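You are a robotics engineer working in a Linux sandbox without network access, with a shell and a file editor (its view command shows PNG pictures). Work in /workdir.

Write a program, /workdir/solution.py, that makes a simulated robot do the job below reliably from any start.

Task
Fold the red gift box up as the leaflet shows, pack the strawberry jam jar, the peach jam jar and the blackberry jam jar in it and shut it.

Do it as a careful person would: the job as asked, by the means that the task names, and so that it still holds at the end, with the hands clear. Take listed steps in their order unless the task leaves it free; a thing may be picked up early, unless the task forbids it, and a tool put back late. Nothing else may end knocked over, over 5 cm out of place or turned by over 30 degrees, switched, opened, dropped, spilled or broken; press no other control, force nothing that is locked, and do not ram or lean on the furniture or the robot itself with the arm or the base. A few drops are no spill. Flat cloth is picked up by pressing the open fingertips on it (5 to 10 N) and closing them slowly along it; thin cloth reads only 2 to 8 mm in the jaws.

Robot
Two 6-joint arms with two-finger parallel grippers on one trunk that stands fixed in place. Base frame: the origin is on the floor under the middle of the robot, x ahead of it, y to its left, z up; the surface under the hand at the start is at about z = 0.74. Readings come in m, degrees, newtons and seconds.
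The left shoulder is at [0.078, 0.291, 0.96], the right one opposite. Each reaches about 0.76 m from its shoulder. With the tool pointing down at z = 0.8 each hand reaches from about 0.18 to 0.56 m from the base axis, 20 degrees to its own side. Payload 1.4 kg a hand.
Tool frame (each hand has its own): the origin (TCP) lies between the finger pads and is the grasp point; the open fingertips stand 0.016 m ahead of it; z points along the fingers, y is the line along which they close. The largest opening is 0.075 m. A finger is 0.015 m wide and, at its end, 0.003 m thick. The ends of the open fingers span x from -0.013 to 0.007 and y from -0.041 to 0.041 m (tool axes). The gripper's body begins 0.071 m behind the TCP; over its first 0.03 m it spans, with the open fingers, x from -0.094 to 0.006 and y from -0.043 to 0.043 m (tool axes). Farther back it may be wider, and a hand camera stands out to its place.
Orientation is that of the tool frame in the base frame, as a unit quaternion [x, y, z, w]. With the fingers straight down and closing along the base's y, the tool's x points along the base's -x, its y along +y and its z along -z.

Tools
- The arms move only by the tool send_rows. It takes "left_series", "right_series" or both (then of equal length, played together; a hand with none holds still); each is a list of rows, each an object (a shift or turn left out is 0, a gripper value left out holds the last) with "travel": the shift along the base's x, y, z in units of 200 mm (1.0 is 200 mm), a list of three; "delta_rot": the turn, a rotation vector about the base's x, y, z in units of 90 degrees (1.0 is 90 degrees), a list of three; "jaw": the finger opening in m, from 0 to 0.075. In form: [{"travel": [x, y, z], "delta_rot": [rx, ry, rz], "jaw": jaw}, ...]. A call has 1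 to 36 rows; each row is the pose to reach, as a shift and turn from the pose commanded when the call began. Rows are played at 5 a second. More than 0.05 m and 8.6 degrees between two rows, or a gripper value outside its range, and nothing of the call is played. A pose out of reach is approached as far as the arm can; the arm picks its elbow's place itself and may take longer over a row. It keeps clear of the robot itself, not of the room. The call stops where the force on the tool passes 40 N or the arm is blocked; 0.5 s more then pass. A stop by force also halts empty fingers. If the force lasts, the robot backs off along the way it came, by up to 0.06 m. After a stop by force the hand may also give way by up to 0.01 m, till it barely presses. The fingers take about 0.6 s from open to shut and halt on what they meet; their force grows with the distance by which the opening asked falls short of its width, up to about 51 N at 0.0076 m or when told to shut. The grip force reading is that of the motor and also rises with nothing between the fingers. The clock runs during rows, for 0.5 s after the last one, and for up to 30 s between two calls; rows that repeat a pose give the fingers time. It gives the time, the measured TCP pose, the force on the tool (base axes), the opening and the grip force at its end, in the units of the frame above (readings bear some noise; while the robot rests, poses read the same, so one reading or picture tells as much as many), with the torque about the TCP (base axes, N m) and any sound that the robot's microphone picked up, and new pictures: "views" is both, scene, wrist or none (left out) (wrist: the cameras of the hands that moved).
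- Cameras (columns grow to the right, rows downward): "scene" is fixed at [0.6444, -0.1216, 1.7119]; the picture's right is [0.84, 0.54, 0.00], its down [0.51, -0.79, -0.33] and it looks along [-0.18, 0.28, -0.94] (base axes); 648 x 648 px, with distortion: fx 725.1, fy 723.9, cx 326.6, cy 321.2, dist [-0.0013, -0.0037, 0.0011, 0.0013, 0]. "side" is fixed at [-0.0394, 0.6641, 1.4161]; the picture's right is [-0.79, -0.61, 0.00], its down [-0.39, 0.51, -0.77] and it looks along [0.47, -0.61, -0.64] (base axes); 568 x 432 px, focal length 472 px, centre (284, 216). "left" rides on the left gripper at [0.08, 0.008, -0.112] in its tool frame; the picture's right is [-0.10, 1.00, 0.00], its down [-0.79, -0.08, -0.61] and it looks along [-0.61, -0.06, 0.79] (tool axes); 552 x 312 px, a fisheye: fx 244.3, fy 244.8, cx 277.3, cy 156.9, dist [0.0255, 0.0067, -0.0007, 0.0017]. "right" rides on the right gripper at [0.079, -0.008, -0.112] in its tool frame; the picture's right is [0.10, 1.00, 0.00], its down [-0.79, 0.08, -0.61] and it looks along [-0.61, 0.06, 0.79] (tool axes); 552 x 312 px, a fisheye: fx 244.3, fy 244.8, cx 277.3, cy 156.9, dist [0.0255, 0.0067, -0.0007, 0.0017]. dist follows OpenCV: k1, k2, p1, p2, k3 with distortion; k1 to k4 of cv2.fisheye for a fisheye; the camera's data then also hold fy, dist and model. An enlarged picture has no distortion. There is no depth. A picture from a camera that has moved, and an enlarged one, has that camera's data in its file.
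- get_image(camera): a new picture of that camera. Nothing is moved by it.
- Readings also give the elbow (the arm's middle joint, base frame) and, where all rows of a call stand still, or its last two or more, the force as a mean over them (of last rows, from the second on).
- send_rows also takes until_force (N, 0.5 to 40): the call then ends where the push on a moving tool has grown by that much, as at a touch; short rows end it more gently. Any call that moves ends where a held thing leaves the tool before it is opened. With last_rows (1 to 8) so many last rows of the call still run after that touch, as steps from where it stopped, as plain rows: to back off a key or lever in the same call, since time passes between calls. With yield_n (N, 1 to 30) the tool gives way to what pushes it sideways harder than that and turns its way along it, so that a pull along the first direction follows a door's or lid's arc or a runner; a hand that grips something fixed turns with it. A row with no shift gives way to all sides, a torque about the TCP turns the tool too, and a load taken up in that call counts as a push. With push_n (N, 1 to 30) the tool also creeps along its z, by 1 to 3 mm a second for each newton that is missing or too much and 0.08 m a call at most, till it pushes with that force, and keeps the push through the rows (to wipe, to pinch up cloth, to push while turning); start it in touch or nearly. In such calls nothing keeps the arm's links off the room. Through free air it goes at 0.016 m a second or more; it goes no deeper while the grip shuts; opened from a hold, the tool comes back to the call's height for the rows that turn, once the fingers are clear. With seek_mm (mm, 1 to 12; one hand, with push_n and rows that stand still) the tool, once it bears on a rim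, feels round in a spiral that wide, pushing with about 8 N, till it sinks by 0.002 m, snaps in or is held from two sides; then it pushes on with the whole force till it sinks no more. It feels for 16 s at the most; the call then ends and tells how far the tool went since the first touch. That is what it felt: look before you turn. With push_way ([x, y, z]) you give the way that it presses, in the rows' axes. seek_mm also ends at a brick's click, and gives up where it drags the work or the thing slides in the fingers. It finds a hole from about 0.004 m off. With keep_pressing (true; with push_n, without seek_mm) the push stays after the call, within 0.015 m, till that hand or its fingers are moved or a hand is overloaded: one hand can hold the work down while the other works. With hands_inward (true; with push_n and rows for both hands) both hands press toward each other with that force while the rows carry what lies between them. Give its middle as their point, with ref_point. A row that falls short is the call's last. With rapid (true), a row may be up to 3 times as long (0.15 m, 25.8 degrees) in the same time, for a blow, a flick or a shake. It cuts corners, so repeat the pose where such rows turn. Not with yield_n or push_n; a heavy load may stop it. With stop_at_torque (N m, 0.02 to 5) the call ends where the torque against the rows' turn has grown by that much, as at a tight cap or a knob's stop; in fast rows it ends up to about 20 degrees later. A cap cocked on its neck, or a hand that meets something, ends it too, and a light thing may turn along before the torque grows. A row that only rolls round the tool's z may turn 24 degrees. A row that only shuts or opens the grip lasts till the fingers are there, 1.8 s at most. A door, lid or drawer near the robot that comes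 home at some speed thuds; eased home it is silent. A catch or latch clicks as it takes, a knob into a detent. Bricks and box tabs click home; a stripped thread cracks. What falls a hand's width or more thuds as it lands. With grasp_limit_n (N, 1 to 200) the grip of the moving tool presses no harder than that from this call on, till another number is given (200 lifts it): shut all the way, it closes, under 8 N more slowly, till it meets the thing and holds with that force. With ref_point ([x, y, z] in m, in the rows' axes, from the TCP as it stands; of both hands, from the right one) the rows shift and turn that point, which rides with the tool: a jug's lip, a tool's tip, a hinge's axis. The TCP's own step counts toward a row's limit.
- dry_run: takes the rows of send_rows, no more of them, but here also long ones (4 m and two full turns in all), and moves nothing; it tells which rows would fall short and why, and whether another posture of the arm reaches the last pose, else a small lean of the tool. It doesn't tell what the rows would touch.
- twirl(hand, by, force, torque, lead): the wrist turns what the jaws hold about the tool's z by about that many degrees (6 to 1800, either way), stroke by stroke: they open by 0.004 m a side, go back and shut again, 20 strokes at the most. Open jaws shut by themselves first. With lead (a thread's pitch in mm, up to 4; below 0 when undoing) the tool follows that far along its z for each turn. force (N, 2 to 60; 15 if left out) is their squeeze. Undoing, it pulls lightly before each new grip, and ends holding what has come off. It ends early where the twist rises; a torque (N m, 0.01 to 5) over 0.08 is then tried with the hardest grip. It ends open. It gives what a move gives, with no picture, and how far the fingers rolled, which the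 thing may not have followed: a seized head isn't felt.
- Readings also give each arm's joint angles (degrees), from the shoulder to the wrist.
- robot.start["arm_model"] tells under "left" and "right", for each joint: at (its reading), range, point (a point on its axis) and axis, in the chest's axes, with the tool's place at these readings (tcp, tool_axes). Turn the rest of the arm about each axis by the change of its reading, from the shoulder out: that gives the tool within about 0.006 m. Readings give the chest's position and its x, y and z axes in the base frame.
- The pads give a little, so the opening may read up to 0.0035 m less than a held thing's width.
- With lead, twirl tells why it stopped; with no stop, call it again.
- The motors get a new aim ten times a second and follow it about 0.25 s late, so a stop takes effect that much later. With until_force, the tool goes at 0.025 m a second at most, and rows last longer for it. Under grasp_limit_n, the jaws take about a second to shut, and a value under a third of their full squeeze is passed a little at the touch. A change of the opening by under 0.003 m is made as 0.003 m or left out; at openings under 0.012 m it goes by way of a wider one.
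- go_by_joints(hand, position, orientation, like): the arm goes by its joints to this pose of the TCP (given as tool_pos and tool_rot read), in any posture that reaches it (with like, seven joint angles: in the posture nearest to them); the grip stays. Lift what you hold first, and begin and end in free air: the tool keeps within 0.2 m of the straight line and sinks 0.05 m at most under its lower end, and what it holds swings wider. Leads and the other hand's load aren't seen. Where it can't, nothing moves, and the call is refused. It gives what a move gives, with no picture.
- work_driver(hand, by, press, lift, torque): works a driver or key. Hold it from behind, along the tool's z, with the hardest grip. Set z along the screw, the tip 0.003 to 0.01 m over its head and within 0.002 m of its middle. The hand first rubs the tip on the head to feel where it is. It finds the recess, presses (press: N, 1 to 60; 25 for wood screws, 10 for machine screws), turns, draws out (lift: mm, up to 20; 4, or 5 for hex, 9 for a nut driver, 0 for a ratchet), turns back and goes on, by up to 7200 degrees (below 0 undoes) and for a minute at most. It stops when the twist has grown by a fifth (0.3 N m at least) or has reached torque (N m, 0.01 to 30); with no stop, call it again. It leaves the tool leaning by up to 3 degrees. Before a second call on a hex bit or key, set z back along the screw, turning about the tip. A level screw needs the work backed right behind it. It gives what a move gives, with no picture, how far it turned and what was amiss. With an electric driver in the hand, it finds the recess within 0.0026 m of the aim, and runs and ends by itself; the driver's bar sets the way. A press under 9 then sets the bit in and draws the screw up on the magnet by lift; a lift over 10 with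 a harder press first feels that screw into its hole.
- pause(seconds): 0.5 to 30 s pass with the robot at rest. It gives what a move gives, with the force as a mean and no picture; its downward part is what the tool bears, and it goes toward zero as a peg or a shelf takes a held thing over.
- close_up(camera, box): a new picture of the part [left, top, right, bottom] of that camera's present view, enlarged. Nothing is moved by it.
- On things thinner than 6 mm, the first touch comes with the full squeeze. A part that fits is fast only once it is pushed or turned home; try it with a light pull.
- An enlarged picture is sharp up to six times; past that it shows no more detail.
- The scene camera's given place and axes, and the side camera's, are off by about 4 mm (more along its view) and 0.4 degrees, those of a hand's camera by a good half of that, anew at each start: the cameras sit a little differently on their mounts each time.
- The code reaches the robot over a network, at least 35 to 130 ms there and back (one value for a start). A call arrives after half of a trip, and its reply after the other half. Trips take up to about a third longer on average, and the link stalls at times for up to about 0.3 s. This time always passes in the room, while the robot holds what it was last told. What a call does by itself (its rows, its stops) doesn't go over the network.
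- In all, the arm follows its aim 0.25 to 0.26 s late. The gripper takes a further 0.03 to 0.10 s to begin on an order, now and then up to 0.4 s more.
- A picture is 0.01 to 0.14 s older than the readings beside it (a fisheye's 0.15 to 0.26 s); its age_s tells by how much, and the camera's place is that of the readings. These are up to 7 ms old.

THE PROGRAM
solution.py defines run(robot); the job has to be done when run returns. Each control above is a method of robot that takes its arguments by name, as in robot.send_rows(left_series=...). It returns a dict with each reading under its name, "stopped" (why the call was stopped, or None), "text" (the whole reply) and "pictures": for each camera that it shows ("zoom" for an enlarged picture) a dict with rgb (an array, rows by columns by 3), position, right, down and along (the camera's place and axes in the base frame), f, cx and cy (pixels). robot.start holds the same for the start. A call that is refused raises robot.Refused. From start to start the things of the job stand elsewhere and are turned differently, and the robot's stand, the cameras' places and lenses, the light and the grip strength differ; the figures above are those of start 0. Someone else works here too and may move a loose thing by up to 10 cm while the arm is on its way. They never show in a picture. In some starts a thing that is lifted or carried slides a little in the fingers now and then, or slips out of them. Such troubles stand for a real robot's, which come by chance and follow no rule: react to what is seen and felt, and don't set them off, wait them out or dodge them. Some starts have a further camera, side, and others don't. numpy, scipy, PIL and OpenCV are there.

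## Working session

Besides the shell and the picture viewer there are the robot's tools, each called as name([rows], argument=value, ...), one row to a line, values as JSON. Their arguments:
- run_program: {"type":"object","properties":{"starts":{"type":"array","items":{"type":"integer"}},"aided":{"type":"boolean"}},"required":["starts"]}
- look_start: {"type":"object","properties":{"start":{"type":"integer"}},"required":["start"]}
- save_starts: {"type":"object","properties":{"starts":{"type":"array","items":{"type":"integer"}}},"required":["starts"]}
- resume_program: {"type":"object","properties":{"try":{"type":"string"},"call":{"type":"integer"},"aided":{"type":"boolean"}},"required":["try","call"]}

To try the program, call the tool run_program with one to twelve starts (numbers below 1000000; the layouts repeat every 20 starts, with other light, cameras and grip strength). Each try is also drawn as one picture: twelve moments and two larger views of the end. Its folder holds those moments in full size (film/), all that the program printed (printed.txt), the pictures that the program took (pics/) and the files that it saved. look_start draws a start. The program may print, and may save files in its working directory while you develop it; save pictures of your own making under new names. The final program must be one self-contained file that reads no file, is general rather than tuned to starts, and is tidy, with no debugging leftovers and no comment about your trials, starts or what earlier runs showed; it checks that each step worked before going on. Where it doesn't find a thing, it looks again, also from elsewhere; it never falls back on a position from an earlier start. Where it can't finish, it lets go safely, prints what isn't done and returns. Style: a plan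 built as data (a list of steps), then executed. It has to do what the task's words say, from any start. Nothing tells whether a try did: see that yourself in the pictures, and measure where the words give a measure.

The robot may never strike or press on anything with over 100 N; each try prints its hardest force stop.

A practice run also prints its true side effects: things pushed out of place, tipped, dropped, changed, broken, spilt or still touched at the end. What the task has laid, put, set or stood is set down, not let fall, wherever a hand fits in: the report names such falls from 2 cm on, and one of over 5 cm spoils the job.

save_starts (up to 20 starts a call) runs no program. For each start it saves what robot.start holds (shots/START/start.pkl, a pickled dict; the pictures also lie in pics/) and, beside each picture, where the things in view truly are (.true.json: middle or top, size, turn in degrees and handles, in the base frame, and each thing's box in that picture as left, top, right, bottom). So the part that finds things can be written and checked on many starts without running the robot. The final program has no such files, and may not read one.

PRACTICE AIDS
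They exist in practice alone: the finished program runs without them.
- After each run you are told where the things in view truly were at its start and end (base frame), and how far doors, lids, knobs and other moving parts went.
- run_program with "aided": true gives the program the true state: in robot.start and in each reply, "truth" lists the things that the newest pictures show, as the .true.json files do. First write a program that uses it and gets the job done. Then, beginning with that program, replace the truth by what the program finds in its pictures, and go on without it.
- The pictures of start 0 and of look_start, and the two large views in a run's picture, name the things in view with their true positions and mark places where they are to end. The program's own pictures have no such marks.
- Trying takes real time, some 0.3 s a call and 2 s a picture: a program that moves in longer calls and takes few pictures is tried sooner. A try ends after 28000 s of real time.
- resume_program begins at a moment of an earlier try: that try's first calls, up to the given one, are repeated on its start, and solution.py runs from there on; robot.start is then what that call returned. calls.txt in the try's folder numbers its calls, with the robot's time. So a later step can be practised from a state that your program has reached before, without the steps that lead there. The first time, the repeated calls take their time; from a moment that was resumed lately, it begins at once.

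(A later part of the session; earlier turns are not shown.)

```bash
cd /workdir; cat src/k_pack.py
```

```text
# ---------------------------------------------------------------- the jars

Taken = namedtuple('Taken', 'name tilt grasp')
SLOTS = {'strawberry': 46, 'peach': 0, 'blackberry': -46}
JAR_WEIGHT = np.array([0, 0, 1.0, 0, 0, 0])
JAR_GRIP = np.array([-6, 0, 8.0])       # the point of the tool that goes 5 mm under the middle of a jar's lid


def on_jar(top, toward, tilt, jaw, roll=0):
    return at(top - 5 * Z, rot(toward, roll) @ lean(toward, tilt, -toward), JAR_GRIP, jaw=jaw)


def into_box(x, y, tilt, jaw=None):
    """The way down to a place in the box.  The hand leans to the front, so as to pass under the tuck flap."""
    return [on_jar(np.array([x, side, CARD + JAR_HEIGHT + up]), -X, tilt, jaw, -7)
            for side, up in ((-40, 80), (-10, 70), (-8, 38), (y - 3, 18), (y, 0))]


def is_packed(job, name):
    """Whether a jar stands about in its slot, clear of where the wings and the tuck flap will go."""
    if name not in job.packed:
        return False
    x, y, _ = job.packed[name]
    return abs(x - SLOTS[name]) < 14 and abs(x) < 55.5 and -16 < y < 20


def is_taken(job, name):
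    return is_packed(job, name) or bool(job.jar) and job.jar.name == name and job.arms['right'].gap > 30


def way_to_jar(job, name, top):
    """The tilt, and the aims down to a jar, that leave the right hand most room both there and in the box."""
    def way(azimuth, tilt, roll):
        return [raised(on_jar(top, heading(azimuth), tilt, 58, roll), up) for up in (55, 8, 0)]

    def worth(azimuth, tilt, roll):
        room = min(job.ease('right', [raised(aim, 9) for aim in way(azimuth, tilt, roll)[:2]]), setting[tilt], 14)
        return room - 0.1 * abs(tilt - 20) - 0.02 * abs(azimuth - 50) - 0.5 * abs(roll)
    slot, (x, y, _) = SLOTS[name], apply(inv(job.B), top)
    setting = {tilt: job.ease('right', [placed(job.B, aim) for aim in into_box(slot, 0, tilt)[::4]])
               for tilt in range(15, 36 if slot == 0 else 31, 5)}
    if abs(x) < 82 and abs(y) < 45:
        tilt = 30 if x < -20 else 20
        return tilt, [placed(job.B, aim) for aim in into_box(x, np.clip(y, -6, 4), tilt, 54)]
    choice = max(product(range(-60, 151, 15), setting, (0, 10)), key=lambda choice: worth(*choice))
    return choice[1], way(*choice)


def take_jar(job, name):
    """Go to where a jar was seen, look again from there, take it by its lid and lift it."""
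    hand = 'right'
    arm, job.jar = job.arms[hand], None
    arm.cargo = arm.cargo[:0]
    job.let_go(hand)
    for _ in range(4):
        if name not in job.packed and name not in job.room.jars:
            job.look_for_jar(name)
        top = job.forget_jar(name)
        tilt, way = way_to_jar(job, name, top)
        job.note_jar(name, top)
        job.travel(hand, way[0])
        job.forget_jar(name)
        seen = find_lid(job.view(hand), name, top, 120)
        if seen is not None:
            job.note_jar(name, seen)
            if norm(seen - top) < 9:
                break
    else:
        raise Trouble(f'the {name} jam jar does not stay put')
    way = [placed(shift(0.7 * (seen - top)), aim) for aim in way]
    job.rig.move(hand, way[1:], speed=12)
    job.rig.settle(hand)
    job.forget_jar(name)
    job.pinch(hand, 30, 36, 45)
    job.jar = Taken(name, tilt, way[-1]._replace(jaw=None))
    arm.cargo = apply(inv(arm.now), [seen + JAR_WIDTH / 2 * heading(a) - JAR_HEIGHT * Z for a in range(0, 360, 30)])
    job.rig.move(hand, [Aim(aim.T, JAR_WEIGHT) for aim in way[-2::-1]], speed=15, rest=0)


def drop_off(job, way):
    """Let go of a jar that stands, and go back the way that led down."""
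    arm, job.jar = job.arms['right'], None
    arm.cargo = arm.cargo[:0]
    job.rig.grip('right', 47.5)
    job.rig.move('right', [raised(Aim(arm.now), 16), *way[-3::-1]], speed=14)


def set_jar(job, name):
    """Stand the jar that is in the fingers in its slot, and see that it is there."""
    hand, tilt = 'right', job.jar.tilt
    x = max(min([SLOTS[name], *(top[0] - 45 for top in job.packed.values() if top[0] > SLOTS[name])]), -49)
    way = into_box(x, 0, tilt)
    job.park('left')
    job.approach(hand, way[0])
    aside = [Aim(aim.T, JAR_WEIGHT) for aim in into_box(x - 4 * bool(job.packed), 0, tilt)]
    job.move(hand, aside[:3], speed=12)
    expect(job.arms[hand].gap > 30, f'the {name} jam jar slipped out of the fingers')
    job.move(hand, [aside[3], placed(shift(0, 0, 6), aside[4]), raised(way[4], 1)], speed=6)
    drop_off(job, [placed(job.B, aim) for aim in way])
    job.look()
    view = job.view(hand)
    for other in {name, *job.packed}:
        top = find_lid(view, other, apply(job.B, (0, 0, CARD + JAR_HEIGHT)), 75)
        if top is not None:
            job.note_jar(other, top)
    expect(name in job.packed, f'the {name} jam jar is not seen in the box')


def put_back(job):
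    """Stand a jar that is still in the fingers where it was taken from."""
    if job.jar and job.arms['right'].gap > 30:
        way = [raised(job.jar.grasp, up) for up in (60, 8, -3)]
        job.travel('right', way[0])
        job.rig.move('right', way[1:], speed=8)
        drop_off(job, way)


# ---------------------------------------------------------------- the lid

EDGES = {-1: Pinch('tuck', -72, 30, lean(X, 58, -X)), 1: Pinch('tuck', 74, 24, lean(-X, 90, X))}


def lid_shape(lid, tuck):
    return {'back': 90, 'lid': lid, 'tuck': tuck}


def hold_tuck(job, e):
    """Pinch the tuck flap from one side, and hold the lid steady and the box down by it."""
    hand = HAND_AT[e]
    if job.holding(hand) != 'tuck':
        EDGES[e].take(job, hand)
        job.move(hand, [EDGES[e].aim(job.angles, 6)], grasp_limit_n=200)


def on_wing(e, angles, wing, gap, push=0, reach=33):
    """The front fingertip on a wing's outside, reach from its crease; the other finger is behind the lid."""
    T = frames({**angles, 'wing' + END[e]: wing})['wing' + END[e]]
    R = rot(X, slope_of('lid', angles) - 90) @ lean(-e * X, 60, e * X)
    point = fingertip(R, -Y, gap + np.interp(wing, [40, 140], [7, 0]), -6)
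    return at(apply(T, (e * (79.4 + reach), 156.4, 0)), R, point, push * T[:3, 2], gap)


def fold_wing(job, e):
    """Sweep a wing right over, so that it springs back square, while the other hand holds the lid."""
    def before():
        start = job.angles.get(name, 0)
        return on_wing(e, job.angles, start - 20, 46) if start > 20 else placed(shift(0, 15, 0), on_wing(e, job.angles, 0, 46))
    hand, name = HAND_AT[e], 'wing' + END[e]
    hold_tuck(job, -e)
    job.approach(hand, backed(before(), 45))
    job.move(hand, [before()], rest=0)
    start, job.angles[name] = job.angles.get(name, 0), 93
    job.move(hand, [on_wing(e, job.angles, wing, np.interp(wing, [90, 120, 160], [46, 36, 17]),
                            np.interp(wing, [0, 60, 100, 130], [0, 2, 2, 0]))
                    for wing in range(0, 161, 20) if wing > start - 20], speed=7)
    way_out = [on_wing(e, job.angles, wing, gap) for wing, gap in ((160, 20), (130, 38), (100, 48), (70, 48))]
    job.holds[hand] = Hold('wing', [*way_out, backed(way_out[-1], 50)])
    job.move(hand, [on_wing(e, job.angles, 172, 7)._replace(jaw=0)], speed=9, rest=3, grasp_limit_n=12)
    job.let_go(hand)


def lid_axes(roll):
    return rot(X, roll) @ lean(X, 35, -X)


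def wedged(lid, tuck, roll, down=0, back=0, slack=0, reach=38):
    """The front fingertip on the tuck flap's outside, reach from its crease, and the back one on the lid's."""
    F, R = frames(lid_shape(lid, tuck)), lid_axes(roll)
    spot, normal = apply(F['tuck'], (0, 194.6 + reach, 0)), F['lid'][:3, 2]
    gap = (apply(F['lid'], (0, 194.6, 0)) - spot) @ normal / (rot(X, roll) @ Y @ normal) + slack
    return at(spot, R, fingertip(R, -Y, gap, 6), back * Y - down * Z, gap)


def on_lid(lid, roll, gap, down=0, reach=36):
    """The back fingertip on the lid, reach from its end."""
    R = lid_axes(roll)
    spot = apply(frames(lid_shape(lid, 0))['lid'], (0, 194.6 - reach, 0))
    return at(spot, R, fingertip(R, Y, gap, 6), -down * Z, gap)


def bend_tuck(job):
    """Turn the tuck flap square by its edge; keep hold of it."""
    hand, edge, end = 'right', EDGES[1], np.array([10, 98])
    hold_tuck(job, 1)
    start = np.array([job.angles['lid'], job.angles['tuck']])
    job.angles.update(lid_shape(*end))
    free = edge.aim(job.angles, off=-5, jaw=14)
    job.holds[hand] = Hold('tuck', [free, backed(free, 45)], {'tuck': 50})
    job.move(hand, [edge.aim(lid_shape(*shape), 5) for shape in np.linspace(start, end, 12)], spin=4)
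    expect(job.arms[hand].gap > 1.2, 'the tuck flap slipped out of the fingers')


def shut_lid(job):
    """Take lid and tuck flap as a wedge, swing them down until the flap is behind the front wall, and press home."""
    def over(**how):
        return wedged(job.angles['lid'], job.angles['tuck'], -12, **how)
    hand = 'left'
    bend_tuck(job)
    job.approach(hand, raised(backed(over(slack=22), 20), 25))
    job.holds[hand] = Hold('nothing')
    job.move(hand, [raised(over(slack=22), 8)], speed=10)
    job.rig.settle(hand)
    job.move(hand, [over(slack=22, down=2), over(down=5)], speed=5)
    job.let_go('right')
    job.move(hand, [wedged(16, 110, -10, 6.5), wedged(24, 121, -4, 7), wedged(32, 129, 3, 7, 0.5)], speed=4, spin=3)
    job.move(hand, [wedged(44, 129, 15, 5.5, 1), wedged(55, 129, 27, 5, 1.2), wedged(62, 122, 26, 5, 1.2, reach=36)], speed=4, spin=3)
    job.move(hand, [on_lid(70, 12, 50, 5), on_lid(78, 0, 56, 7)], speed=4, spin=3)
    job.move(hand, [on_lid(89, -8, 56, 10), on_lid(89, -18, 56, 8), on_lid(89, -18, 28, 8)], speed=4, spin=3, rest=0)
    press_home(job)


def press_home(job):
    """Press on the lid's front edge, lift the hand, and see from the box's end whether the lid stays shut."""
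    hand = 'left'
    job.angles.update(lid_shape(90, 89))
    job.seen.update(lid=55, tuck=50)
    job.holds[hand] = Hold('nothing', [on_lid(90, 0, 28), raised(on_lid(90, 0, 28), 90)])
    job.move(hand, [on_lid(90, 0, 28, 8), on_lid(90, 3, 28, 14)], speed=4, rest=4)
    stand_by(job, -1)
    job.look()


def press_lid(job):
    """Press a lid whose flap is in but that stands ajar."""
    job.approach('left', raised(on_lid(job.angles['lid'], -10, 28), 50))
    job.move('left', [on_lid(job.angles['lid'], -10, 28), on_lid(89, -5, 28, 9)], speed=6, rest=0)
    press_home(job)


def is_tucked(job):
    return job.angles['lid'] > 60 and job.angles['lid'] + job.angles['tuck'] > 158


def is_shut(job):
    return job.angles['lid'] > 84


def clear_hands(job):
    for hand in HANDS:
        job.let_go(hand)
    for hand in HANDS:
        job.park(hand)
```

```bash
cd /workdir; cat src/g_job.py
```

```text
# ---------------------------------------------------------------- the job

# A hold is left by its way_out, or else by backing off; leaves gives the folds after that.
Hold = namedtuple('Hold', 'what way_out leaves', defaults=(None, {}))
Station = namedtuple('Station', 'place angles uses')    # where the box is wanted, its shape, the hands' poses there


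def expect(fact, otherwise):
    if not fact:
        raise Trouble(otherwise)


def parking(hand):
    s = 1 if hand == 'left' else -1
    return Aim(pose(lean(X, 0, (-0.6, -0.8 * s)), (230, 540 * s, 980)))


def lookout(hand):
    s = 1 if hand == 'left' else -1
    return Aim(pose(lean(X, 0, (-0.8, 0.6 * s)), (330, 300 * s, 1010)))


class Job:
    """What the robot knows, and the moves that the steps share.  Aims are given in the box frame."""

    def __init__(self, robot):
        self.robot, self.rig, self.room = robot, Rig(robot), Room()
        self.arms = self.rig.arms
        self.scene, self.scene_fix = robot.start['pictures']['scene'], np.eye(4)
        self.B, self.angles = None, dict(FLAT)
        self.seen = {}              # the folds as they last showed in a picture
        self.locked = set()         # the folds that cannot move any more
        self.home = None            # the place of the station last gone to, and where the box was put for it
        self.holds = {}             # how each hand is holding the box
        self.jar = None             # the jar in the right hand, and the aim at which it was taken
        self.packed = {}            # the middles of the lids of the jars in the box, in the box frame
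        self.working = None         # the hand that last went to work
        self.done = set()           # the steps that have run to their end
        self.so_far_so_good = None  # tells whether what the present step builds on still holds

    # ---- looking

    def arms_in(self, view, hands=HANDS):
        """The pixels that the arms may cover."""
        mask = np.zeros(view.evidence.shape, 'u1')
        for arm in map(self.arms.get, hands):
            for points, radius in zip(arm.body(arm.q, arm.gap), (25, 65)):
                for pixel, sight in zip(view.project(points), points - view.T[:3, 3]):
                    if sight @ view.T[:3, 2] > 0:
                        centre = tuple(int(c) for c in np.clip(pixel, -999, 1999))
                        cv2.circle(mask, centre, int(radius * view.picture['f'] / norm(sight)), 1, -1)
        return mask > 0

    def view(self, camera, box=None):
        """A new picture, or an enlarged part of one; what may be an arm is not taken for the table."""
        if box:
            picture = self.robot.close_up(camera=camera, box=box)['pictures']['zoom']
        else:
            picture = self.robot.get_image(camera=camera)['pictures'][camera]
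        arm = self.arms.get(camera)
        view = View(picture, arm.camera(arm.q, arm.row.way, arm.row.push) if arm else self.scene_fix @ camera_pose(picture))
        view.evidence[self.arms_in(view, set(HANDS) - {camera}) & (view.evidence < 0)] = 0
        return view

    def close_up(self, points):
        """An enlarged scene picture of these points."""
        whole = View(self.scene, self.scene_fix @ camera_pose(self.scene))
        pixels = whole.project(points)
        half = min(np.ptp(pixels, axis=0).max() / 2 + 14, whole.size.min() / 2 - 1)
        middle = np.clip((pixels.min(0) + pixels.max(0)) / 2, half, whole.size - 1 - half)
        return self.view('scene', [int(edge) for edge in (*(middle - half), *(middle + half))])

    def views_all_round(self):
        """Pictures of the table: from above, then from each free hand, and from above with that hand out of the way."""
        yield self.view('scene')
        for hand in HANDS:
            if hand not in self.holds:
                self.travel(hand, lookout(hand))
                yield self.view(hand)
                self.travel(hand, parking(hand))
                yield self.view('scene')

    def fit_at(self, place, *more_views):
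        views = [self.close_up(surface(self.angles, on_table(*place))), *more_views]
        if self.working and not self.arms[self.working].row.push.any():
            views.append(self.view(self.working))
        doubts = {name: 2 if name in self.locked else 10 for name in self.angles}
        former = {name: self.seen.get(name, 0) for name, angle in self.angles.items()
                  if abs(angle - self.seen.get(name, 0)) > 12 and name not in self.locked}
        fit = Fit(views, place, self.angles, doubts, former)
        if apart(fit.B, on_table(*place))[0] > 12:
            fit = Fit(views, place_of(fit.B), self.angles, doubts, former)
        return fit

    def look(self):
        """See where the box is and how far its panels are folded; search for it if it is not where it was."""
        last = None if self.B is None else place_of(self.B)
        fit, views = last is not None and self.fit_at(last), self.views_all_round()
        while not fit or fit.share < 0.58:
            view = next(views, None)
            expect(view, 'the box is not in sight')
            fit = self.fit_at(search_box(view, self.angles, last), *[view] * view.is_on_hand)
        self.B, self.angles = fit.B, fit.angles
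        self.seen.update({name: angle for name, angle in fit.angles.items() if fit.doubts[name] < 7})

    def note_jar(self, name, top):
        """Remember where a jar's lid is: a jar in the box goes where the box goes."""
        inside = apply(inv(self.B), top)
        if self.locked and (abs(inside[:2]) < [82, 45]).all():
            self.packed[name] = inside
        else:
            self.room.jars[name] = top

    def forget_jar(self, name):
        """Gives where the jar was thought to be, or None."""
        return apply(self.B, self.packed.pop(name)) if name in self.packed else self.room.jars.pop(name, None)

    def look_for_jar(self, name):
        """Search the table for a jar."""
        self.forget_jar(name)
        for view in self.views_all_round():
            top = find_lid(view, name, np.array([420, 0, TABLE + 4 + JAR_HEIGHT]), 550)
            if top is not None:
                closer = find_lid(self.close_up(top + [[70, 70, 0], [-70, -70, 0], [70, -70, 0], [-70, 70, 0]]), name, top, 45)
                if closer is not None or view.is_on_hand:
                    return self.note_jar(name, top if closer is None else closer)
        raise Trouble(f'the {name} jam jar is not in sight')

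    # ---- moving

    def tool(self, hand):
        return inv(self.B) @ self.arms[hand].now

    def move(self, hand, aims, **options):
        return self.rig.move(hand, [placed(self.B, aim) for aim in aims], **options)

    def travel(self, hand, aim):
        """Go through free air to an aim in the base frame."""
        arm = self.arms[hand]
        q = arm.posture(aim.T)
        expect(q is not None, f'out of the {hand} arm\'s reach')
        if OTHER[hand] not in self.holds and Space(self, hand).from_other_arm(q, arm.gap) < 15:
            self.park(OTHER[hand])
        route = Space(self, hand).route(arm.row.q, arm.solve(aim.T, q), arm.gap)
        limit = {} if aim.jaw is None else {'grasp_limit_n': 200 if aim.jaw else 10}
        self.rig.swing({hand: route}, aim.jaw, **limit)

    def approach(self, hand, aim):
        """Go to an aim near the box and look; follow the box if it is no longer where it was."""
        self.let_go(hand)
        self.working = hand
        for _ in range(4):
            self.travel(hand, placed(self.B, aim))
            self.look()
            expect(self.so_far_so_good(), 'the box is not as it was left')
            if apart(self.arms[hand].aim, self.B @ aim.T)[0] < 12:
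                return
        raise Trouble('the box does not stay put')

    def park(self, hand):
        self.let_go(hand)
        if apart(self.arms[hand].aim, parking(hand).T)[0] > 60:
            self.travel(hand, parking(hand))
        if self.working == hand:
            self.working = None

    def pinch(self, hand, force, low=1.2, high=4.2):
        """Shut the fingers, and check that they hold something of about this thickness."""
        gap = self.rig.grip(hand, 0, force, rows=5)
        if gap > low and abs(self.arms[hand].squeeze - min(force, 51)) > 12:
            self.rig.grip(hand, gap + 6)
            gap = self.rig.grip(hand, 0, force, rows=5)
        expect(low < gap < high, f'the {hand} fingers shut to {gap:.1f} mm')

    def holding(self, hand):
        return self.holds[hand].what if hand in self.holds else None

    def release(self, hand):
        """Stop pressing, then open the fingers a little."""
        arm = self.arms[hand]
        if arm.row.push.any():
            with suppress(Trouble):
                self.rig.move(hand, [Aim(arm.now)], rest=0)
        if arm.gap > 1:
            wanted = min(arm.gap + 25, OPEN)
            expect(self.rig.grip(hand, wanted) > wanted - 5, f'the {hand} fingers do not open')

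    def let_go(self, hand):
        """End a hold and draw back."""
        hold = self.holds.pop(hand, None)
        if not hold:
            return
        self.angles.update(hold.leaves)
        if hold.way_out:
            self.move(hand, hold.way_out, speed=10, rest=0, grasp_limit_n=200)
        else:
            self.release(hand)
            self.rig.move(hand, [backed(Aim(self.arms[hand].aim), 55)], speed=14, rest=0)

    def recover(self):
        """Let go of the box, with the working hand first, and see what state it is in."""
        for hand in sorted(HANDS, key=lambda hand: hand != self.working):
            arm = self.arms[hand]
            with suppress(Trouble):
                if self.jar and hand == 'right':
                    self.rig.move(hand, [Aim(shift(0, 0, max(0, TABLE + 105 - arm.now[2, 3])) @ arm.now)])
                elif hand in self.holds or Space(self, hand).clearance(arm.q, arm.gap) < 10:
                    self.holds.setdefault(hand, Hold('nothing'))
                    self.let_go(hand)
        with suppress(Trouble):
            self.look()

    # ---- where the box is put

    def ease(self, hand, aims):
        """The least room (mm, or degrees of a joint) that an arm has at these aims, box and other arm aside."""
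        arm, least = self.arms[hand], np.inf
        for aim in aims:
            q, gap = arm.posture(aim.T), aim.jaw or 0
            if q is None:
                return -99
            points, wrist = apply(aim.T, hand_points(round(gap))[::2]), arm.chain.links(q)[1][3:]
            least = min(least, arm.chain.margin(q), self.from_trunk(hand, q, gap) + 5,
                        self.room.clearance(points).min() - 3, self.room.clearance(wrist).min() - LINK_RADIUS + 5)
        return least

    def from_trunk(self, hand, q, gap):
        """How far a hand stays out of the space that the robot keeps free round its stand and shoulders."""
        points = apply(self.arms[hand].chain.tool(q), hand_points(round(gap)))
        shoulders = [arm.chain.points[0, :2] for arm in self.arms.values()]
        stand = np.hypot(np.maximum(points[:, 0] - 155, 0), np.maximum(points[:, 2] - 895, 0)) - 18
        columns = np.hypot(cdist(points[:, :2], shoulders).min(1), np.maximum(points[:, 2] - 1050, 0)) - 100
        return min(stand.min(), columns.min())

    def room_for_box(self, B, angles):
        """How far the box at B is from other things, and from tipping off the table."""
        return min(self.room.clearance(surface(angles, B)[::5]).min(), B[0, 3] - self.room.edge - 35)

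    def room_for_work(self, station, B, enough=-np.inf):
        """The least room that box and arms have for a station's work at B; gives up once it is less than enough."""
        least = min(8, self.room_for_box(B, station.angles) * 2 - 16)
        for hand, aim in station.uses:
            if least > enough:
                least = min(least, self.ease(hand, [placed(B, aim)]))
        return least

    def choose_place(self, station):
        """The place nearest to a station's own at which there is room for its work."""
        offsets = np.array(list(product(range(-60, 61, 10), range(-60, 76, 15), (-10, -5, 0, 5, 10))))
        costs = norm(offsets * [0.06, 0.04, 0.25], axis=1)
        best, best_worth = None, -np.inf
        for k in np.argsort(costs):
            place = station.place + offsets[k]
            worth = self.room_for_work(station, on_table(*place), best_worth + costs[k]) - costs[k]
            if worth > best_worth:
                best, best_worth = place, worth
            if 8 - costs[k] < best_worth:
                break
        return best

    def carry(self, hand, goal):
        """Slide the box to a place, by the hold that a hand has on it."""
        arm, start = self.arms[hand], place_of(self.B)
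        aim = Aim(self.tool(hand) if arm.row.push.any() else inv(self.B) @ arm.aim)

        def way(lead, turn_lead):
            t = np.linspace(0, 1, 13)[:, None]
            return [on_table(*place) for place in start + (goal - start) * (1 - (1 - t) ** [1, lead, turn_lead])]

        def room(places):
            return min(15, *(min(self.room_for_box(B, self.angles), self.ease(hand, [placed(B, aim)]) + 6)
                             for B in places[1:-1]))
        places = max((way(*leads) for leads in ((1, 1), (2, 1), (4, 0.8), (1, 2), (0.7, 3))), key=room)
        try:
            self.rig.move(hand, [placed(shift(0, 0, 2.5) @ B, aim) for B in places] + [placed(places[-1], aim)], speed=15)
        finally:
            self.B = on_table(*place_of(arm.now @ inv(aim.T)))
```

```bash
cd /workdir; cat src/i_walls.py src/j_sides.py
```

```text
# ---------------------------------------------------------------- the long walls

CREASES = {'front': (-25, 68), 'tuck': (8, 62), 'innerL': (-5, 72), 'innerR': (-5, 72)}    # where along, opening


def on_crease(panel, roll, height, gap, press=0, inset=4.6, jaw=None):
    """One fingertip just inside a flat flap's crease, the other beyond its free edge, rolled about the first."""
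    crease, out, _ = face(panel, FLAT)
    sweep, camera = (27, -Y) if 'inner' in panel else (0, -X)
    level = lean(-camera, sweep, camera)
    spot = crease * [1, 1, 0] - inset * out - CREASES[panel][0] * camera + height * Z
    return at(spot, rot(np.cross(out, Z), roll) @ level, fingertip(level, -out, gap, 6 * (sweep > 0)),
              -press * Z, gap if jaw is None else jaw)


def lift_flap(job, panel):
    """Bend a flat flap up far enough that a finger will fit under it.

    One finger presses beside the crease, the other squeezes the free edge, and the hand rolls.
    """
    hand, gap = 'left', CREASES[panel][1]
    arm, (crease, out, _) = job.arms[hand], face(panel, FLAT)
    job.approach(hand, on_crease(panel, -3.2, 60, gap))
    job.move(hand, [on_crease(panel, -3.2, 10, gap)])
    job.rig.settle(hand)
    down = on_crease(panel, -3.2, 4, gap)
    middle = at(np.zeros(3), down.T[:3, :3], TIP + 6 * X * ('inner' in panel), -15 * Z)
    job.move(hand, [down, down._replace(push=middle.push)], speed=2)
    job.angles.setdefault(panel, 0)
    job.rig.grip(hand, 0, 7, rows=5)
    held = job.rig.grip(hand, 0, 10, rows=3)
    inset = (crease - apply(job.tool(hand), fingertip(down.T[:3, :3], -out, held))) @ out
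    for roll in (0, 5, 11, 18, 28, 40, 55):
        job.move(hand, [on_crease(panel, roll, 4 + 2 * sin(roll), held, 15, inset, 0)], spin=3, rest=0,
                 grasp_limit_n=min(10 + roll / 7, 13))
        if arm.gap < 35:
            break
    job.move(hand, [on_crease(panel, roll, 8, held, 0, inset, 0)], speed=3, rest=0, grasp_limit_n=10)
    job.rig.grip(hand, OPEN)
    job.move(hand, [on_crease(panel, 0.8 * roll, 40, OPEN, 0, -8), on_crease(panel, 0.4 * roll, 85, OPEN, 0, -8)],
             rest=0)
    job.angles[panel] = job.seen[panel] = 22 if roll > 45 else 6
    job.look()


def is_lifted(job, panel):
    return slope_of(panel, job.angles) > 12


class Pinch(namedtuple('Pinch', 'panel x reach upright')):
    """A grip on a flap, at x along the box and reach from the crease; upright is the tool's axes when it stands."""

    def aim(self, angles, down=0, slope=None, off=0, jaw=0):
        crease, along, normal = face(self.panel, angles)
        slope = slope_of(self.panel, angles) if slope is None else slope
        return at(crease + self.x * X + self.reach * along + off * normal,
                  rot(PANELS[self.panel].axis, slope - 90) @ self.upright, np.zeros(3), -down * Z, jaw)

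    def astride(self, angles):
        slope = slope_of(self.panel, angles)
        return self.aim(angles, slope=max(slope, 40), off=1.3 * (slope < 40), jaw=20 if slope < 40 else 30)

    def over(self, angles):
        return raised(backed(self.astride(angles), 48), 20)

    def take(self, job, hand):
        """Get the fingers round the flap and shut them; one that lies low is first lifted to 40 degrees."""
        job.approach(hand, self.over(job.angles))
        astride, low = self.astride(job.angles), 40 - slope_of(self.panel, job.angles)
        job.holds[hand] = Hold(self.panel)
        job.move(hand, [backed(astride, 45), backed(astride, 35)])
        job.rig.settle(hand)
        job.move(hand, [astride], speed=8, rest=0)
        if low > 0:
            job.angles[self.panel] += low
            job.move(hand, [self.aim(job.angles, off=-2.6, jaw=12), self.aim(job.angles, jaw=12)], speed=5)
        job.pinch(hand, 30)


FRONT_PINCH = Pinch('front', 30, 50.6, lean(X, 25, -X))
TUCK_PINCH = Pinch('tuck', 8, 43.6, lean(X, 42, -X))
CLAMPS = {e: Pinch('front', 60 * e, 46, lean(-e * X, 32, e * X)) for e in END}


def raise_front(job):
    """Fold the front wall so far past upright that it springs back to upright; keep hold of it."""
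    def swing(start, end, force):
        job.move(hand, [FRONT_PINCH.aim({'front': angle}, np.interp(angle, [90, 128, 148], [2, 4, force]))
                        for angle in np.linspace(start, end, 12)], spin=4, rest=3)
        expect(job.arms[hand].gap > 1.2, 'the front wall slipped out of the fingers')
    hand = 'left'
    FRONT_PINCH.take(job, hand)
    for farthest, force in ((153, 19), (156, 23), (158, 25)):
        swing(job.angles['front'], farthest, force)
        swing(140, 89, 4)
        job.release(hand)
        job.angles['front'] = 84
        job.look()
        job.move(hand, [FRONT_PINCH.aim(job.angles, jaw=12)], speed=8)
        job.pinch(hand, 30)
        if job.angles['front'] > 82:
            break
    job.angles['front'] = 78
    job.move(hand, [FRONT_PINCH.aim(job.angles)], spin=4, rest=0)


def on_base(height, press=0):
    return at(np.array([80, 7, height]), lean(Y, 38, -X), force=-press * Z, jaw=0)


def back_shape(angle):
    """How lid and tuck flap give while the back wall is raised by them."""
    return {'back': angle, 'lid': np.interp(angle, [0, 15, 100, 143], [0, 11, 6, 0]),
            'tuck': np.interp(angle, [0, 15, 50, 100, 143], [40, 30, 25, 5, 8])}


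def raise_back(job):
    """Fold the back wall over by the tuck flap while the other hand holds the base down; keep hold of the flap."""
    hand = 'left'
    job.approach('right', on_base(75))
    job.holds['right'] = Hold('base', [on_base(8), backed(on_base(8), 110)])
    job.move('right', [on_base(10)])
    job.move('right', [on_base(5.8), on_base(5.8, 11)], speed=3)
    TUCK_PINCH.take(job, hand)
    rising = [TUCK_PINCH.aim(back_shape(angle)) for angle in np.linspace(job.angles.get('back', 0), 102, 28)]
    job.angles.update(back_shape(104))
    job.move(hand, [*rising, TUCK_PINCH.aim(job.angles, 5)], spin=4)
    expect(job.arms[hand].gap > 1.2, 'the tuck flap slipped out of the fingers')
    job.park('right')
    job.move(hand, [TUCK_PINCH.aim(back_shape(angle), 4) for angle in np.linspace(106, 150, 14)], spin=4)
    job.angles.update(back=78, lid=1, tuck=22)
    job.move(hand, [*(TUCK_PINCH.aim(back_shape(angle)) for angle in np.linspace(143, 105, 6)),
                    TUCK_PINCH.aim(job.angles)], spin=4, rest=0)


def clamp_front(job, e):
    """Have one hand pinch the front wall near an end, stand it upright and hold the box down by it."""
    hand, clamp = HAND_AT[e], CLAMPS[e]
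    if job.holding(hand) != 'front':
        stand_by(job, -e)
        clamp.take(job, hand)
    if not job.arms[hand].row.push.any():
        job.move(hand, [clamp.aim(job.angles, 4), clamp.aim({'front': 90}, 8)], speed=4, grasp_limit_n=200)
    job.angles['front'] = 90


def bring(job, station):
    """Get the box to a station: by pushes while it is flat, later by the hold on it or by its front wall."""
    def ease(hand, pinch):
        return job.ease(hand, [placed(B, aim) for B in (job.B, on_table(*goal))
                               for aim in (pinch.over(job.angles), pinch.aim(job.angles))])
    goal, job.home = job.choose_place(station), None
    holders = [hand for hand in job.holds if job.holding(hand) in ('front', 'tuck', 'side')]
    if job.angles.get('front', 0) < 50:
        push_blank(job, goal)
    else:
        grips = [('left', FRONT_PINCH), ('left', CLAMPS[-1])] + [('right', CLAMPS[1])] * (not job.jar)
        hand, pinch = (holders[-1], None) if holders else max(grips, key=lambda grip: ease(*grip))
        job.park(OTHER[hand])
        if pinch:
            pinch.take(job, hand)
        job.carry(hand, goal)
        job.let_go(hand)
    job.look()
    job.home = station.place, job.B
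    expect(norm((place_of(job.B) - goal) * [1, 0.7, 2.6]) < 40, 'the box did not get to where it is wanted')


def is_brought(job, station):
    """Whether the box has been brought to a station, and is still about there or has room enough where it is."""
    if not job.home or (job.home[0] != station.place).any():
        return False
    return all(np.less(apart(job.home[1], job.B), (28, 11))) or job.room_for_work(station, job.B, 0) > 0


def stand_by(job, e):
    """Have a hand wait off its end of the box."""
    job.let_go(HAND_AT[e])
    job.travel(HAND_AT[e], placed(job.B, at(np.array([e * 215, 10, 150]), lean((-e, 0.5), 20, (e * 0.7, -1)))))


# ---------------------------------------------------------------- the ears

def on_ear(e, wall, angle, wall_angle=None):
    """The shut fingertips on the outside of an ear that is folded by angle; before it if the angle is 0."""
    def way(azimuth):
        return np.array([-e * cos(azimuth), sin(azimuth), 0])
    if wall == 'back':
        f, lead, slope = 1, 38, np.interp(angle, [0, 40, 90, 130, 165], [80, 88, 80, 64, 56])
        azimuth, camera, tilt = (np.interp(angle, [0, 20, 50, 80, 120, 170], values) for values in (
            [15, 28, 40, 45, 48, 48], [275, 283, 295, 295, 270, 245], [57, 57, 55, 55, 55, 53]))
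    else:
        f, lead, slope = -1, 22, 88
        azimuth, camera, tilt = np.interp(angle, [90, 160], [5, -22]), *((185, 45) if e > 0 else (355, 30))
    ear = f'{wall} ear{END[e]}'
    T = frames({wall: wall_angle or slope, ear: angle})[ear]
    spot = apply(T, (e * (87.4 + np.interp(angle, [70, 130], [26, 31])), f * 73.6, CARD / 2))
    spot += -T[:3, 2] * np.interp(angle, [110, 170], [5, 2]) if angle else [0, f * lead, 2]
    push = np.interp(angle, [0, 5, 20, 150, 175], [0, 1, 2.3, 2.3, 1])
    return at(spot, lean(way(azimuth), tilt, way(camera)), force=push * T[:3, 2], jaw=0)


def fold_ear(job, e, wall):
    """Sweep an ear round until it lies against its wall, so that it springs back square."""
    hand, f = HAND_AT[e], 1 if wall == 'back' else -1
    clamp_front(job, -e)
    job.approach(hand, placed(shift(35 * e, 12 * f, 35), on_ear(e, wall, 0, job.angles[wall])))
    job.move(hand, [on_ear(e, wall, 0, job.angles[wall])])
    job.angles[f'{wall} ear{END[e]}'] = 90
    sweep = [on_ear(e, wall, angle) for angle in np.linspace(5, 177 - 5 * f, 12)]
    job.move(hand, sweep, speed=8)
    R = sweep[-1].T[:3, :3]
    job.move(hand, [at(np.array(spot), R) for spot in ((66 * e, 14 * f, 38), (76 * e, 4 * f, 66), (130 * e, 0, 90))],
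             rest=0)
    if wall == 'back':
        job.angles['back'] = 60


# ---------------------------------------------------------------- the side walls

def side_axes(e, tilt, sweep):
    """Tool axes for work on a side wall: tilted outward, and reaching in from the front by sweep."""
    return rot(e * Y, tilt) @ lean(Y, sweep, -Y)


def outward(e, angle):
    """The direction that rises by an angle from pointing out of the box's end."""
    return np.array([e * cos(angle), 0, sin(angle)])


def scoop(e, outer, fold, tilt, lap, off=0):
    """The outer finger under the inner wall's free edge, lapping it by lap."""
    top = np.interp(fold, [20, 55], [0, 10])
    crease, along, normal = face('inner' + END[e], side_folds(e, outer, top, fold - top))
    R, up = side_axes(e, tilt, 15), outward(e, 90 - tilt)
    tip = crease + 58 * along - CARD / 2 * normal - lap * (up if up @ normal > 0 else along)
    return at(tip + off * outward(e, -tilt) - 12 * Y, R, fingertip(R, e * X, 60), jaw=60)


def deep_pinch(e, outer, slope, gap, beyond=0.5, off=0, down=0):
    """The fingers astride the inner wall and the wall's top, their ends at the outer wall's top crease."""
    crease, along, _ = face('outer' + END[e], {'outer' + END[e]: outer})
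    R = side_axes(e, 90 - slope, 23)
    tip = crease + 58.5 * along + beyond * outward(e, slope) + (CARD / 2 + off) * outward(e, slope - 90)
    return at(tip - 12 * Y, R, fingertip(R, e * X, max(gap, CARD), 6), -down * Z, gap)


def prop(e, outer, tilt, gap, lap, sweep=35, inward=0, down=0, jaw=None):
    """The outer fingertip on the outer wall, lap below its top."""
    crease, along, normal = face('outer' + END[e], {'outer' + END[e]: outer})
    R, up = side_axes(e, tilt, sweep), outward(e, 90 - tilt)
    tip = crease + 59 * along - CARD / 2 * normal - lap * (up if up @ normal > 0 else along)
    return at(tip - 9 * Y, R, fingertip(R, e * X, gap, 6), inward * normal - down * Z, gap if jaw is None else jaw)


def on_side(e, down=0, rock=0):
    """The rolled side wall in the fingers, which may be rocked inward."""
    return prop(e, 90 + rock, -rock, 9, 36, down=down, jaw=0)


def side_folds(e, outer, top, inner):
    return {'outer' + END[e]: outer, 'top' + END[e]: top, 'inner' + END[e]: inner}


def rising(e, outer):
    """The open hand that pushes the outer wall up, with the inner wall between its fingers."""
    tilt, push = (np.interp(outer, [22, 30, 40, 55, 70, 80], values)
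                  for values in ([23, 28, 38, 50, 58, 62], [0, 0, 0.5, 1, 2, 2.5]))
    return prop(e, outer, tilt, OPEN, 10, 25, push)


def before_roll(e, outer):
    aim = rising(e, max(outer - 3 * (outer > 25), 16))
    return Aim(shift(7 * outward(e, 23 - max(outer, 23))) @ aim.T @ shift(0, 0, 2), FREE, OPEN)


def crease_top(job, e):
    """Lift the side flap and crease it where the wall's top begins, so that it will roll over there."""
    def under_edge():
        outer = job.angles.get('outer' + END[e], 0)
        return scoop(e, outer, slope_of('inner' + END[e], job.angles) - outer - 4, 32, 16, off=5)
    hand = HAND_AT[e]
    clamp_front(job, -e)
    job.approach(hand, backed(under_edge(), 50))
    job.move(hand, [backed(under_edge(), 20)])
    job.rig.settle(hand)
    job.move(hand, [under_edge()], speed=8, rest=0)
    lifting = [scoop(e, outer, np.interp(outer, [0, 6], [32, 55]), 32, np.interp(outer, [0, 15], [17, 22]))
               for outer in (0, 3, 6, 15, 25, 40, 55, 70) if outer >= job.angles.get('outer' + END[e], 0)]
    job.angles.update(side_folds(e, 21, 50, 18))
    job.move(hand, lifting, speed=10)
    job.move(hand, [scoop(e, 45, 35, 35, 30), deep_pinch(e, 42, 50, 60, 21, 3), deep_pinch(e, 42, 50, 60, off=2),
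                    deep_pinch(e, 42, 48, 8, off=1)], speed=8)
    job.rig.settle(hand, 2)
    job.move(hand, [deep_pinch(e, 42, 46, 0)], rest=0)
    job.pinch(hand, 200)
    job.move(hand, [deep_pinch(e, outer, slope, 0, down=down) for outer, slope, down in
                    ((33, 65, 0.5), (20, 82, 1), (8, 95, 1.5), (2, 101, 1.5), (0, 105, 1.5))], speed=6, spin=4)
    job.move(hand, [deep_pinch(e, 30, 92, 0), prop(e, 28, 5, 30, 3, 23)], speed=8)
    job.move(hand, [backed(prop(e, 28, 5, 30, 3, 23), 85)], rest=0)


def roll_side(job, e):
    """Raise the outer wall and roll the inner one over the ears; keep hold of both."""
    hand, outer = HAND_AT[e], 'outer' + END[e]
    job.approach(hand, raised(backed(before_roll(e, job.angles[outer]), 45), 35))
    start, unrolled = before_roll(e, job.angles[outer]), prop(e, 52, 10, OPEN, 8)
    job.holds[hand] = Hold('side', [prop(e, 85, 5, 40, 25), unrolled, backed(unrolled, 70)], side_folds(e, 52, 53, 60))
    job.move(hand, [backed(start, 40), start], speed=12, rest=0)
    job.move(hand, [rising(e, angle) for angle in (22, 30, 40, 55, 70, 80, 88) if angle > job.angles[outer] - 8], speed=8)
    for tilt, gap, lap, sweep, inward, down in ((60, 46, 15, 28, 2.5, 2), (25, 46, 18, 35, 1.5, 2), (10, 43, 20, 37, 1, 1.5),
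                                                (0, 30, 28, 36, 0, 1), (0, 20, 33, 35, 0, 0)):
        job.move(hand, [prop(e, 89, tilt, gap, lap, sweep, inward, down)], speed=4, rest=1)
        tip = apply(job.tool(hand), fingertip(side_axes(e, 0, 0), e * X, gap, 6))
        expect(job.arms[hand].gap < gap + 5 and tip[2] < 59, 'the inner wall does not roll over')


def squeeze_side(job, e):
    """Squeeze the inner wall flat against the ears; rock it to and fro while its tab catches on the base."""
    hand = HAND_AT[e]
    for _ in range(4):
        job.move(hand, [on_side(e, rock=7)], speed=4, grasp_limit_n=200)
        if job.arms[hand].gap < 10.5:
            break
        job.move(hand, [on_side(e)], speed=4)


def lock_side(job, e, clicks):
    """Draw the inner wall down in a light grip until its tab clicks into the slot; keep hold of it."""
    hand = HAND_AT[e]
    for (grip, down), rock in product(((7, 11), (4, 13), (10, 15), (6, 15)), (7, 0)):
        if rock and job.rig.clicks == clicks:
            squeeze_side(job, e)
            job.pinch(hand, grip, 6, 14)
        if job.rig.clicks == clicks:
            job.move(hand, [on_side(e, down, rock)], speed=4, rest=4)
    expect(job.rig.clicks > clicks, 'the tab did not click')
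    job.holds[hand] = Hold('side')
    note_locked(job, e)
    job.rig.grip(hand, 0, 38, rows=3)
    job.move(hand, [on_side(e, 8)], speed=4, rest=0)


def note_locked(job, e):
    folds = {**side_folds(e, 90, 84, 96), 'front': 89, 'back': 89, 'front ear' + END[e]: 90, 'back ear' + END[e]: 90}
    job.angles.update(folds)
    job.locked |= set(folds)


def is_locked(job, e):
    """Whether a side wall has clicked, or is seen to stay rolled in with no hand on it."""
    outer = 'outer' + END[e]
    if HAND_AT[e] not in job.holds and min(job.seen.get(outer, 0), job.angles[outer]) > 82:
        note_locked(job, e)
    return outer in job.locked


def on_lid_edge(e, back, lid, gap=0, pull=0, down=0):
    """The fingers astride a flat wing, their ends on the lid; they do not follow a lid that leans far back."""
    T, askew = frames({'back': back, 'lid': lid})['lid'], max(76 - back - lid, 0) * (gap > 0)
    R = rot(X, back + lid + askew - 90) @ lean(-e * X, 65, e * X)
    return at(apply(T, (e * 62, 144, CARD / 2 - askew / 3)), R, TIP - 6 * X, T[:3, :3] @ [0, -down, pull], gap + askew)


def lid_hold(job, e):
    """The hold on the lid, which is left where the lid will stay by itself."""
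    back = 89 if job.locked else 74
    way_out = [on_lid_edge(e, back, 0), on_lid_edge(e, back, 0, 40)]
    return Hold('lid', [*way_out, backed(way_out[-1], 92)], {'back': back, 'lid': 0})


def hold_lid(job, e):
    """Pinch the lid from one side, stand it and the back wall upright, and hold the box down by it."""
    def astride(gap=44):
        return on_lid_edge(e, job.angles['back'], job.angles['lid'], gap)
    hand = HAND_AT[e]
    stand_by(job, -e)
    job.approach(hand, backed(astride(), 80))
    job.holds[hand] = lid_hold(job, e)
    job.move(hand, [backed(astride(), 72), astride()], speed=12, rest=0)
    back = max(job.angles['back'], 76 - job.angles['lid'])
    job.angles['back'] = back
    job.move(hand, [astride(14)], speed=7)
    job.pinch(hand, 30)
    lid, pull = (0, 0) if job.locked else (2, 1.5)
    job.move(hand, [on_lid_edge(e, back + t * (90 - back), lid, 0, t * pull, 6) for t in (0.2, 0.4, 0.6, 0.8, 1)], speed=6)
    job.angles.update(back=88, lid=2 * lid)


def build_side(job, e):
    """Roll a side wall in and lock it.  The first locks only while the back wall is held upright."""
    other, first, clicks = HAND_AT[-e], not job.locked, job.rig.clicks
    if first:
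        hold_lid(job, -e)
    elif job.holding(other) != 'side':
        clamp_front(job, -e)
    roll_side(job, e)
    lock_side(job, e, clicks)
    if first:
        job.holds[other] = lid_hold(job, -e)
```

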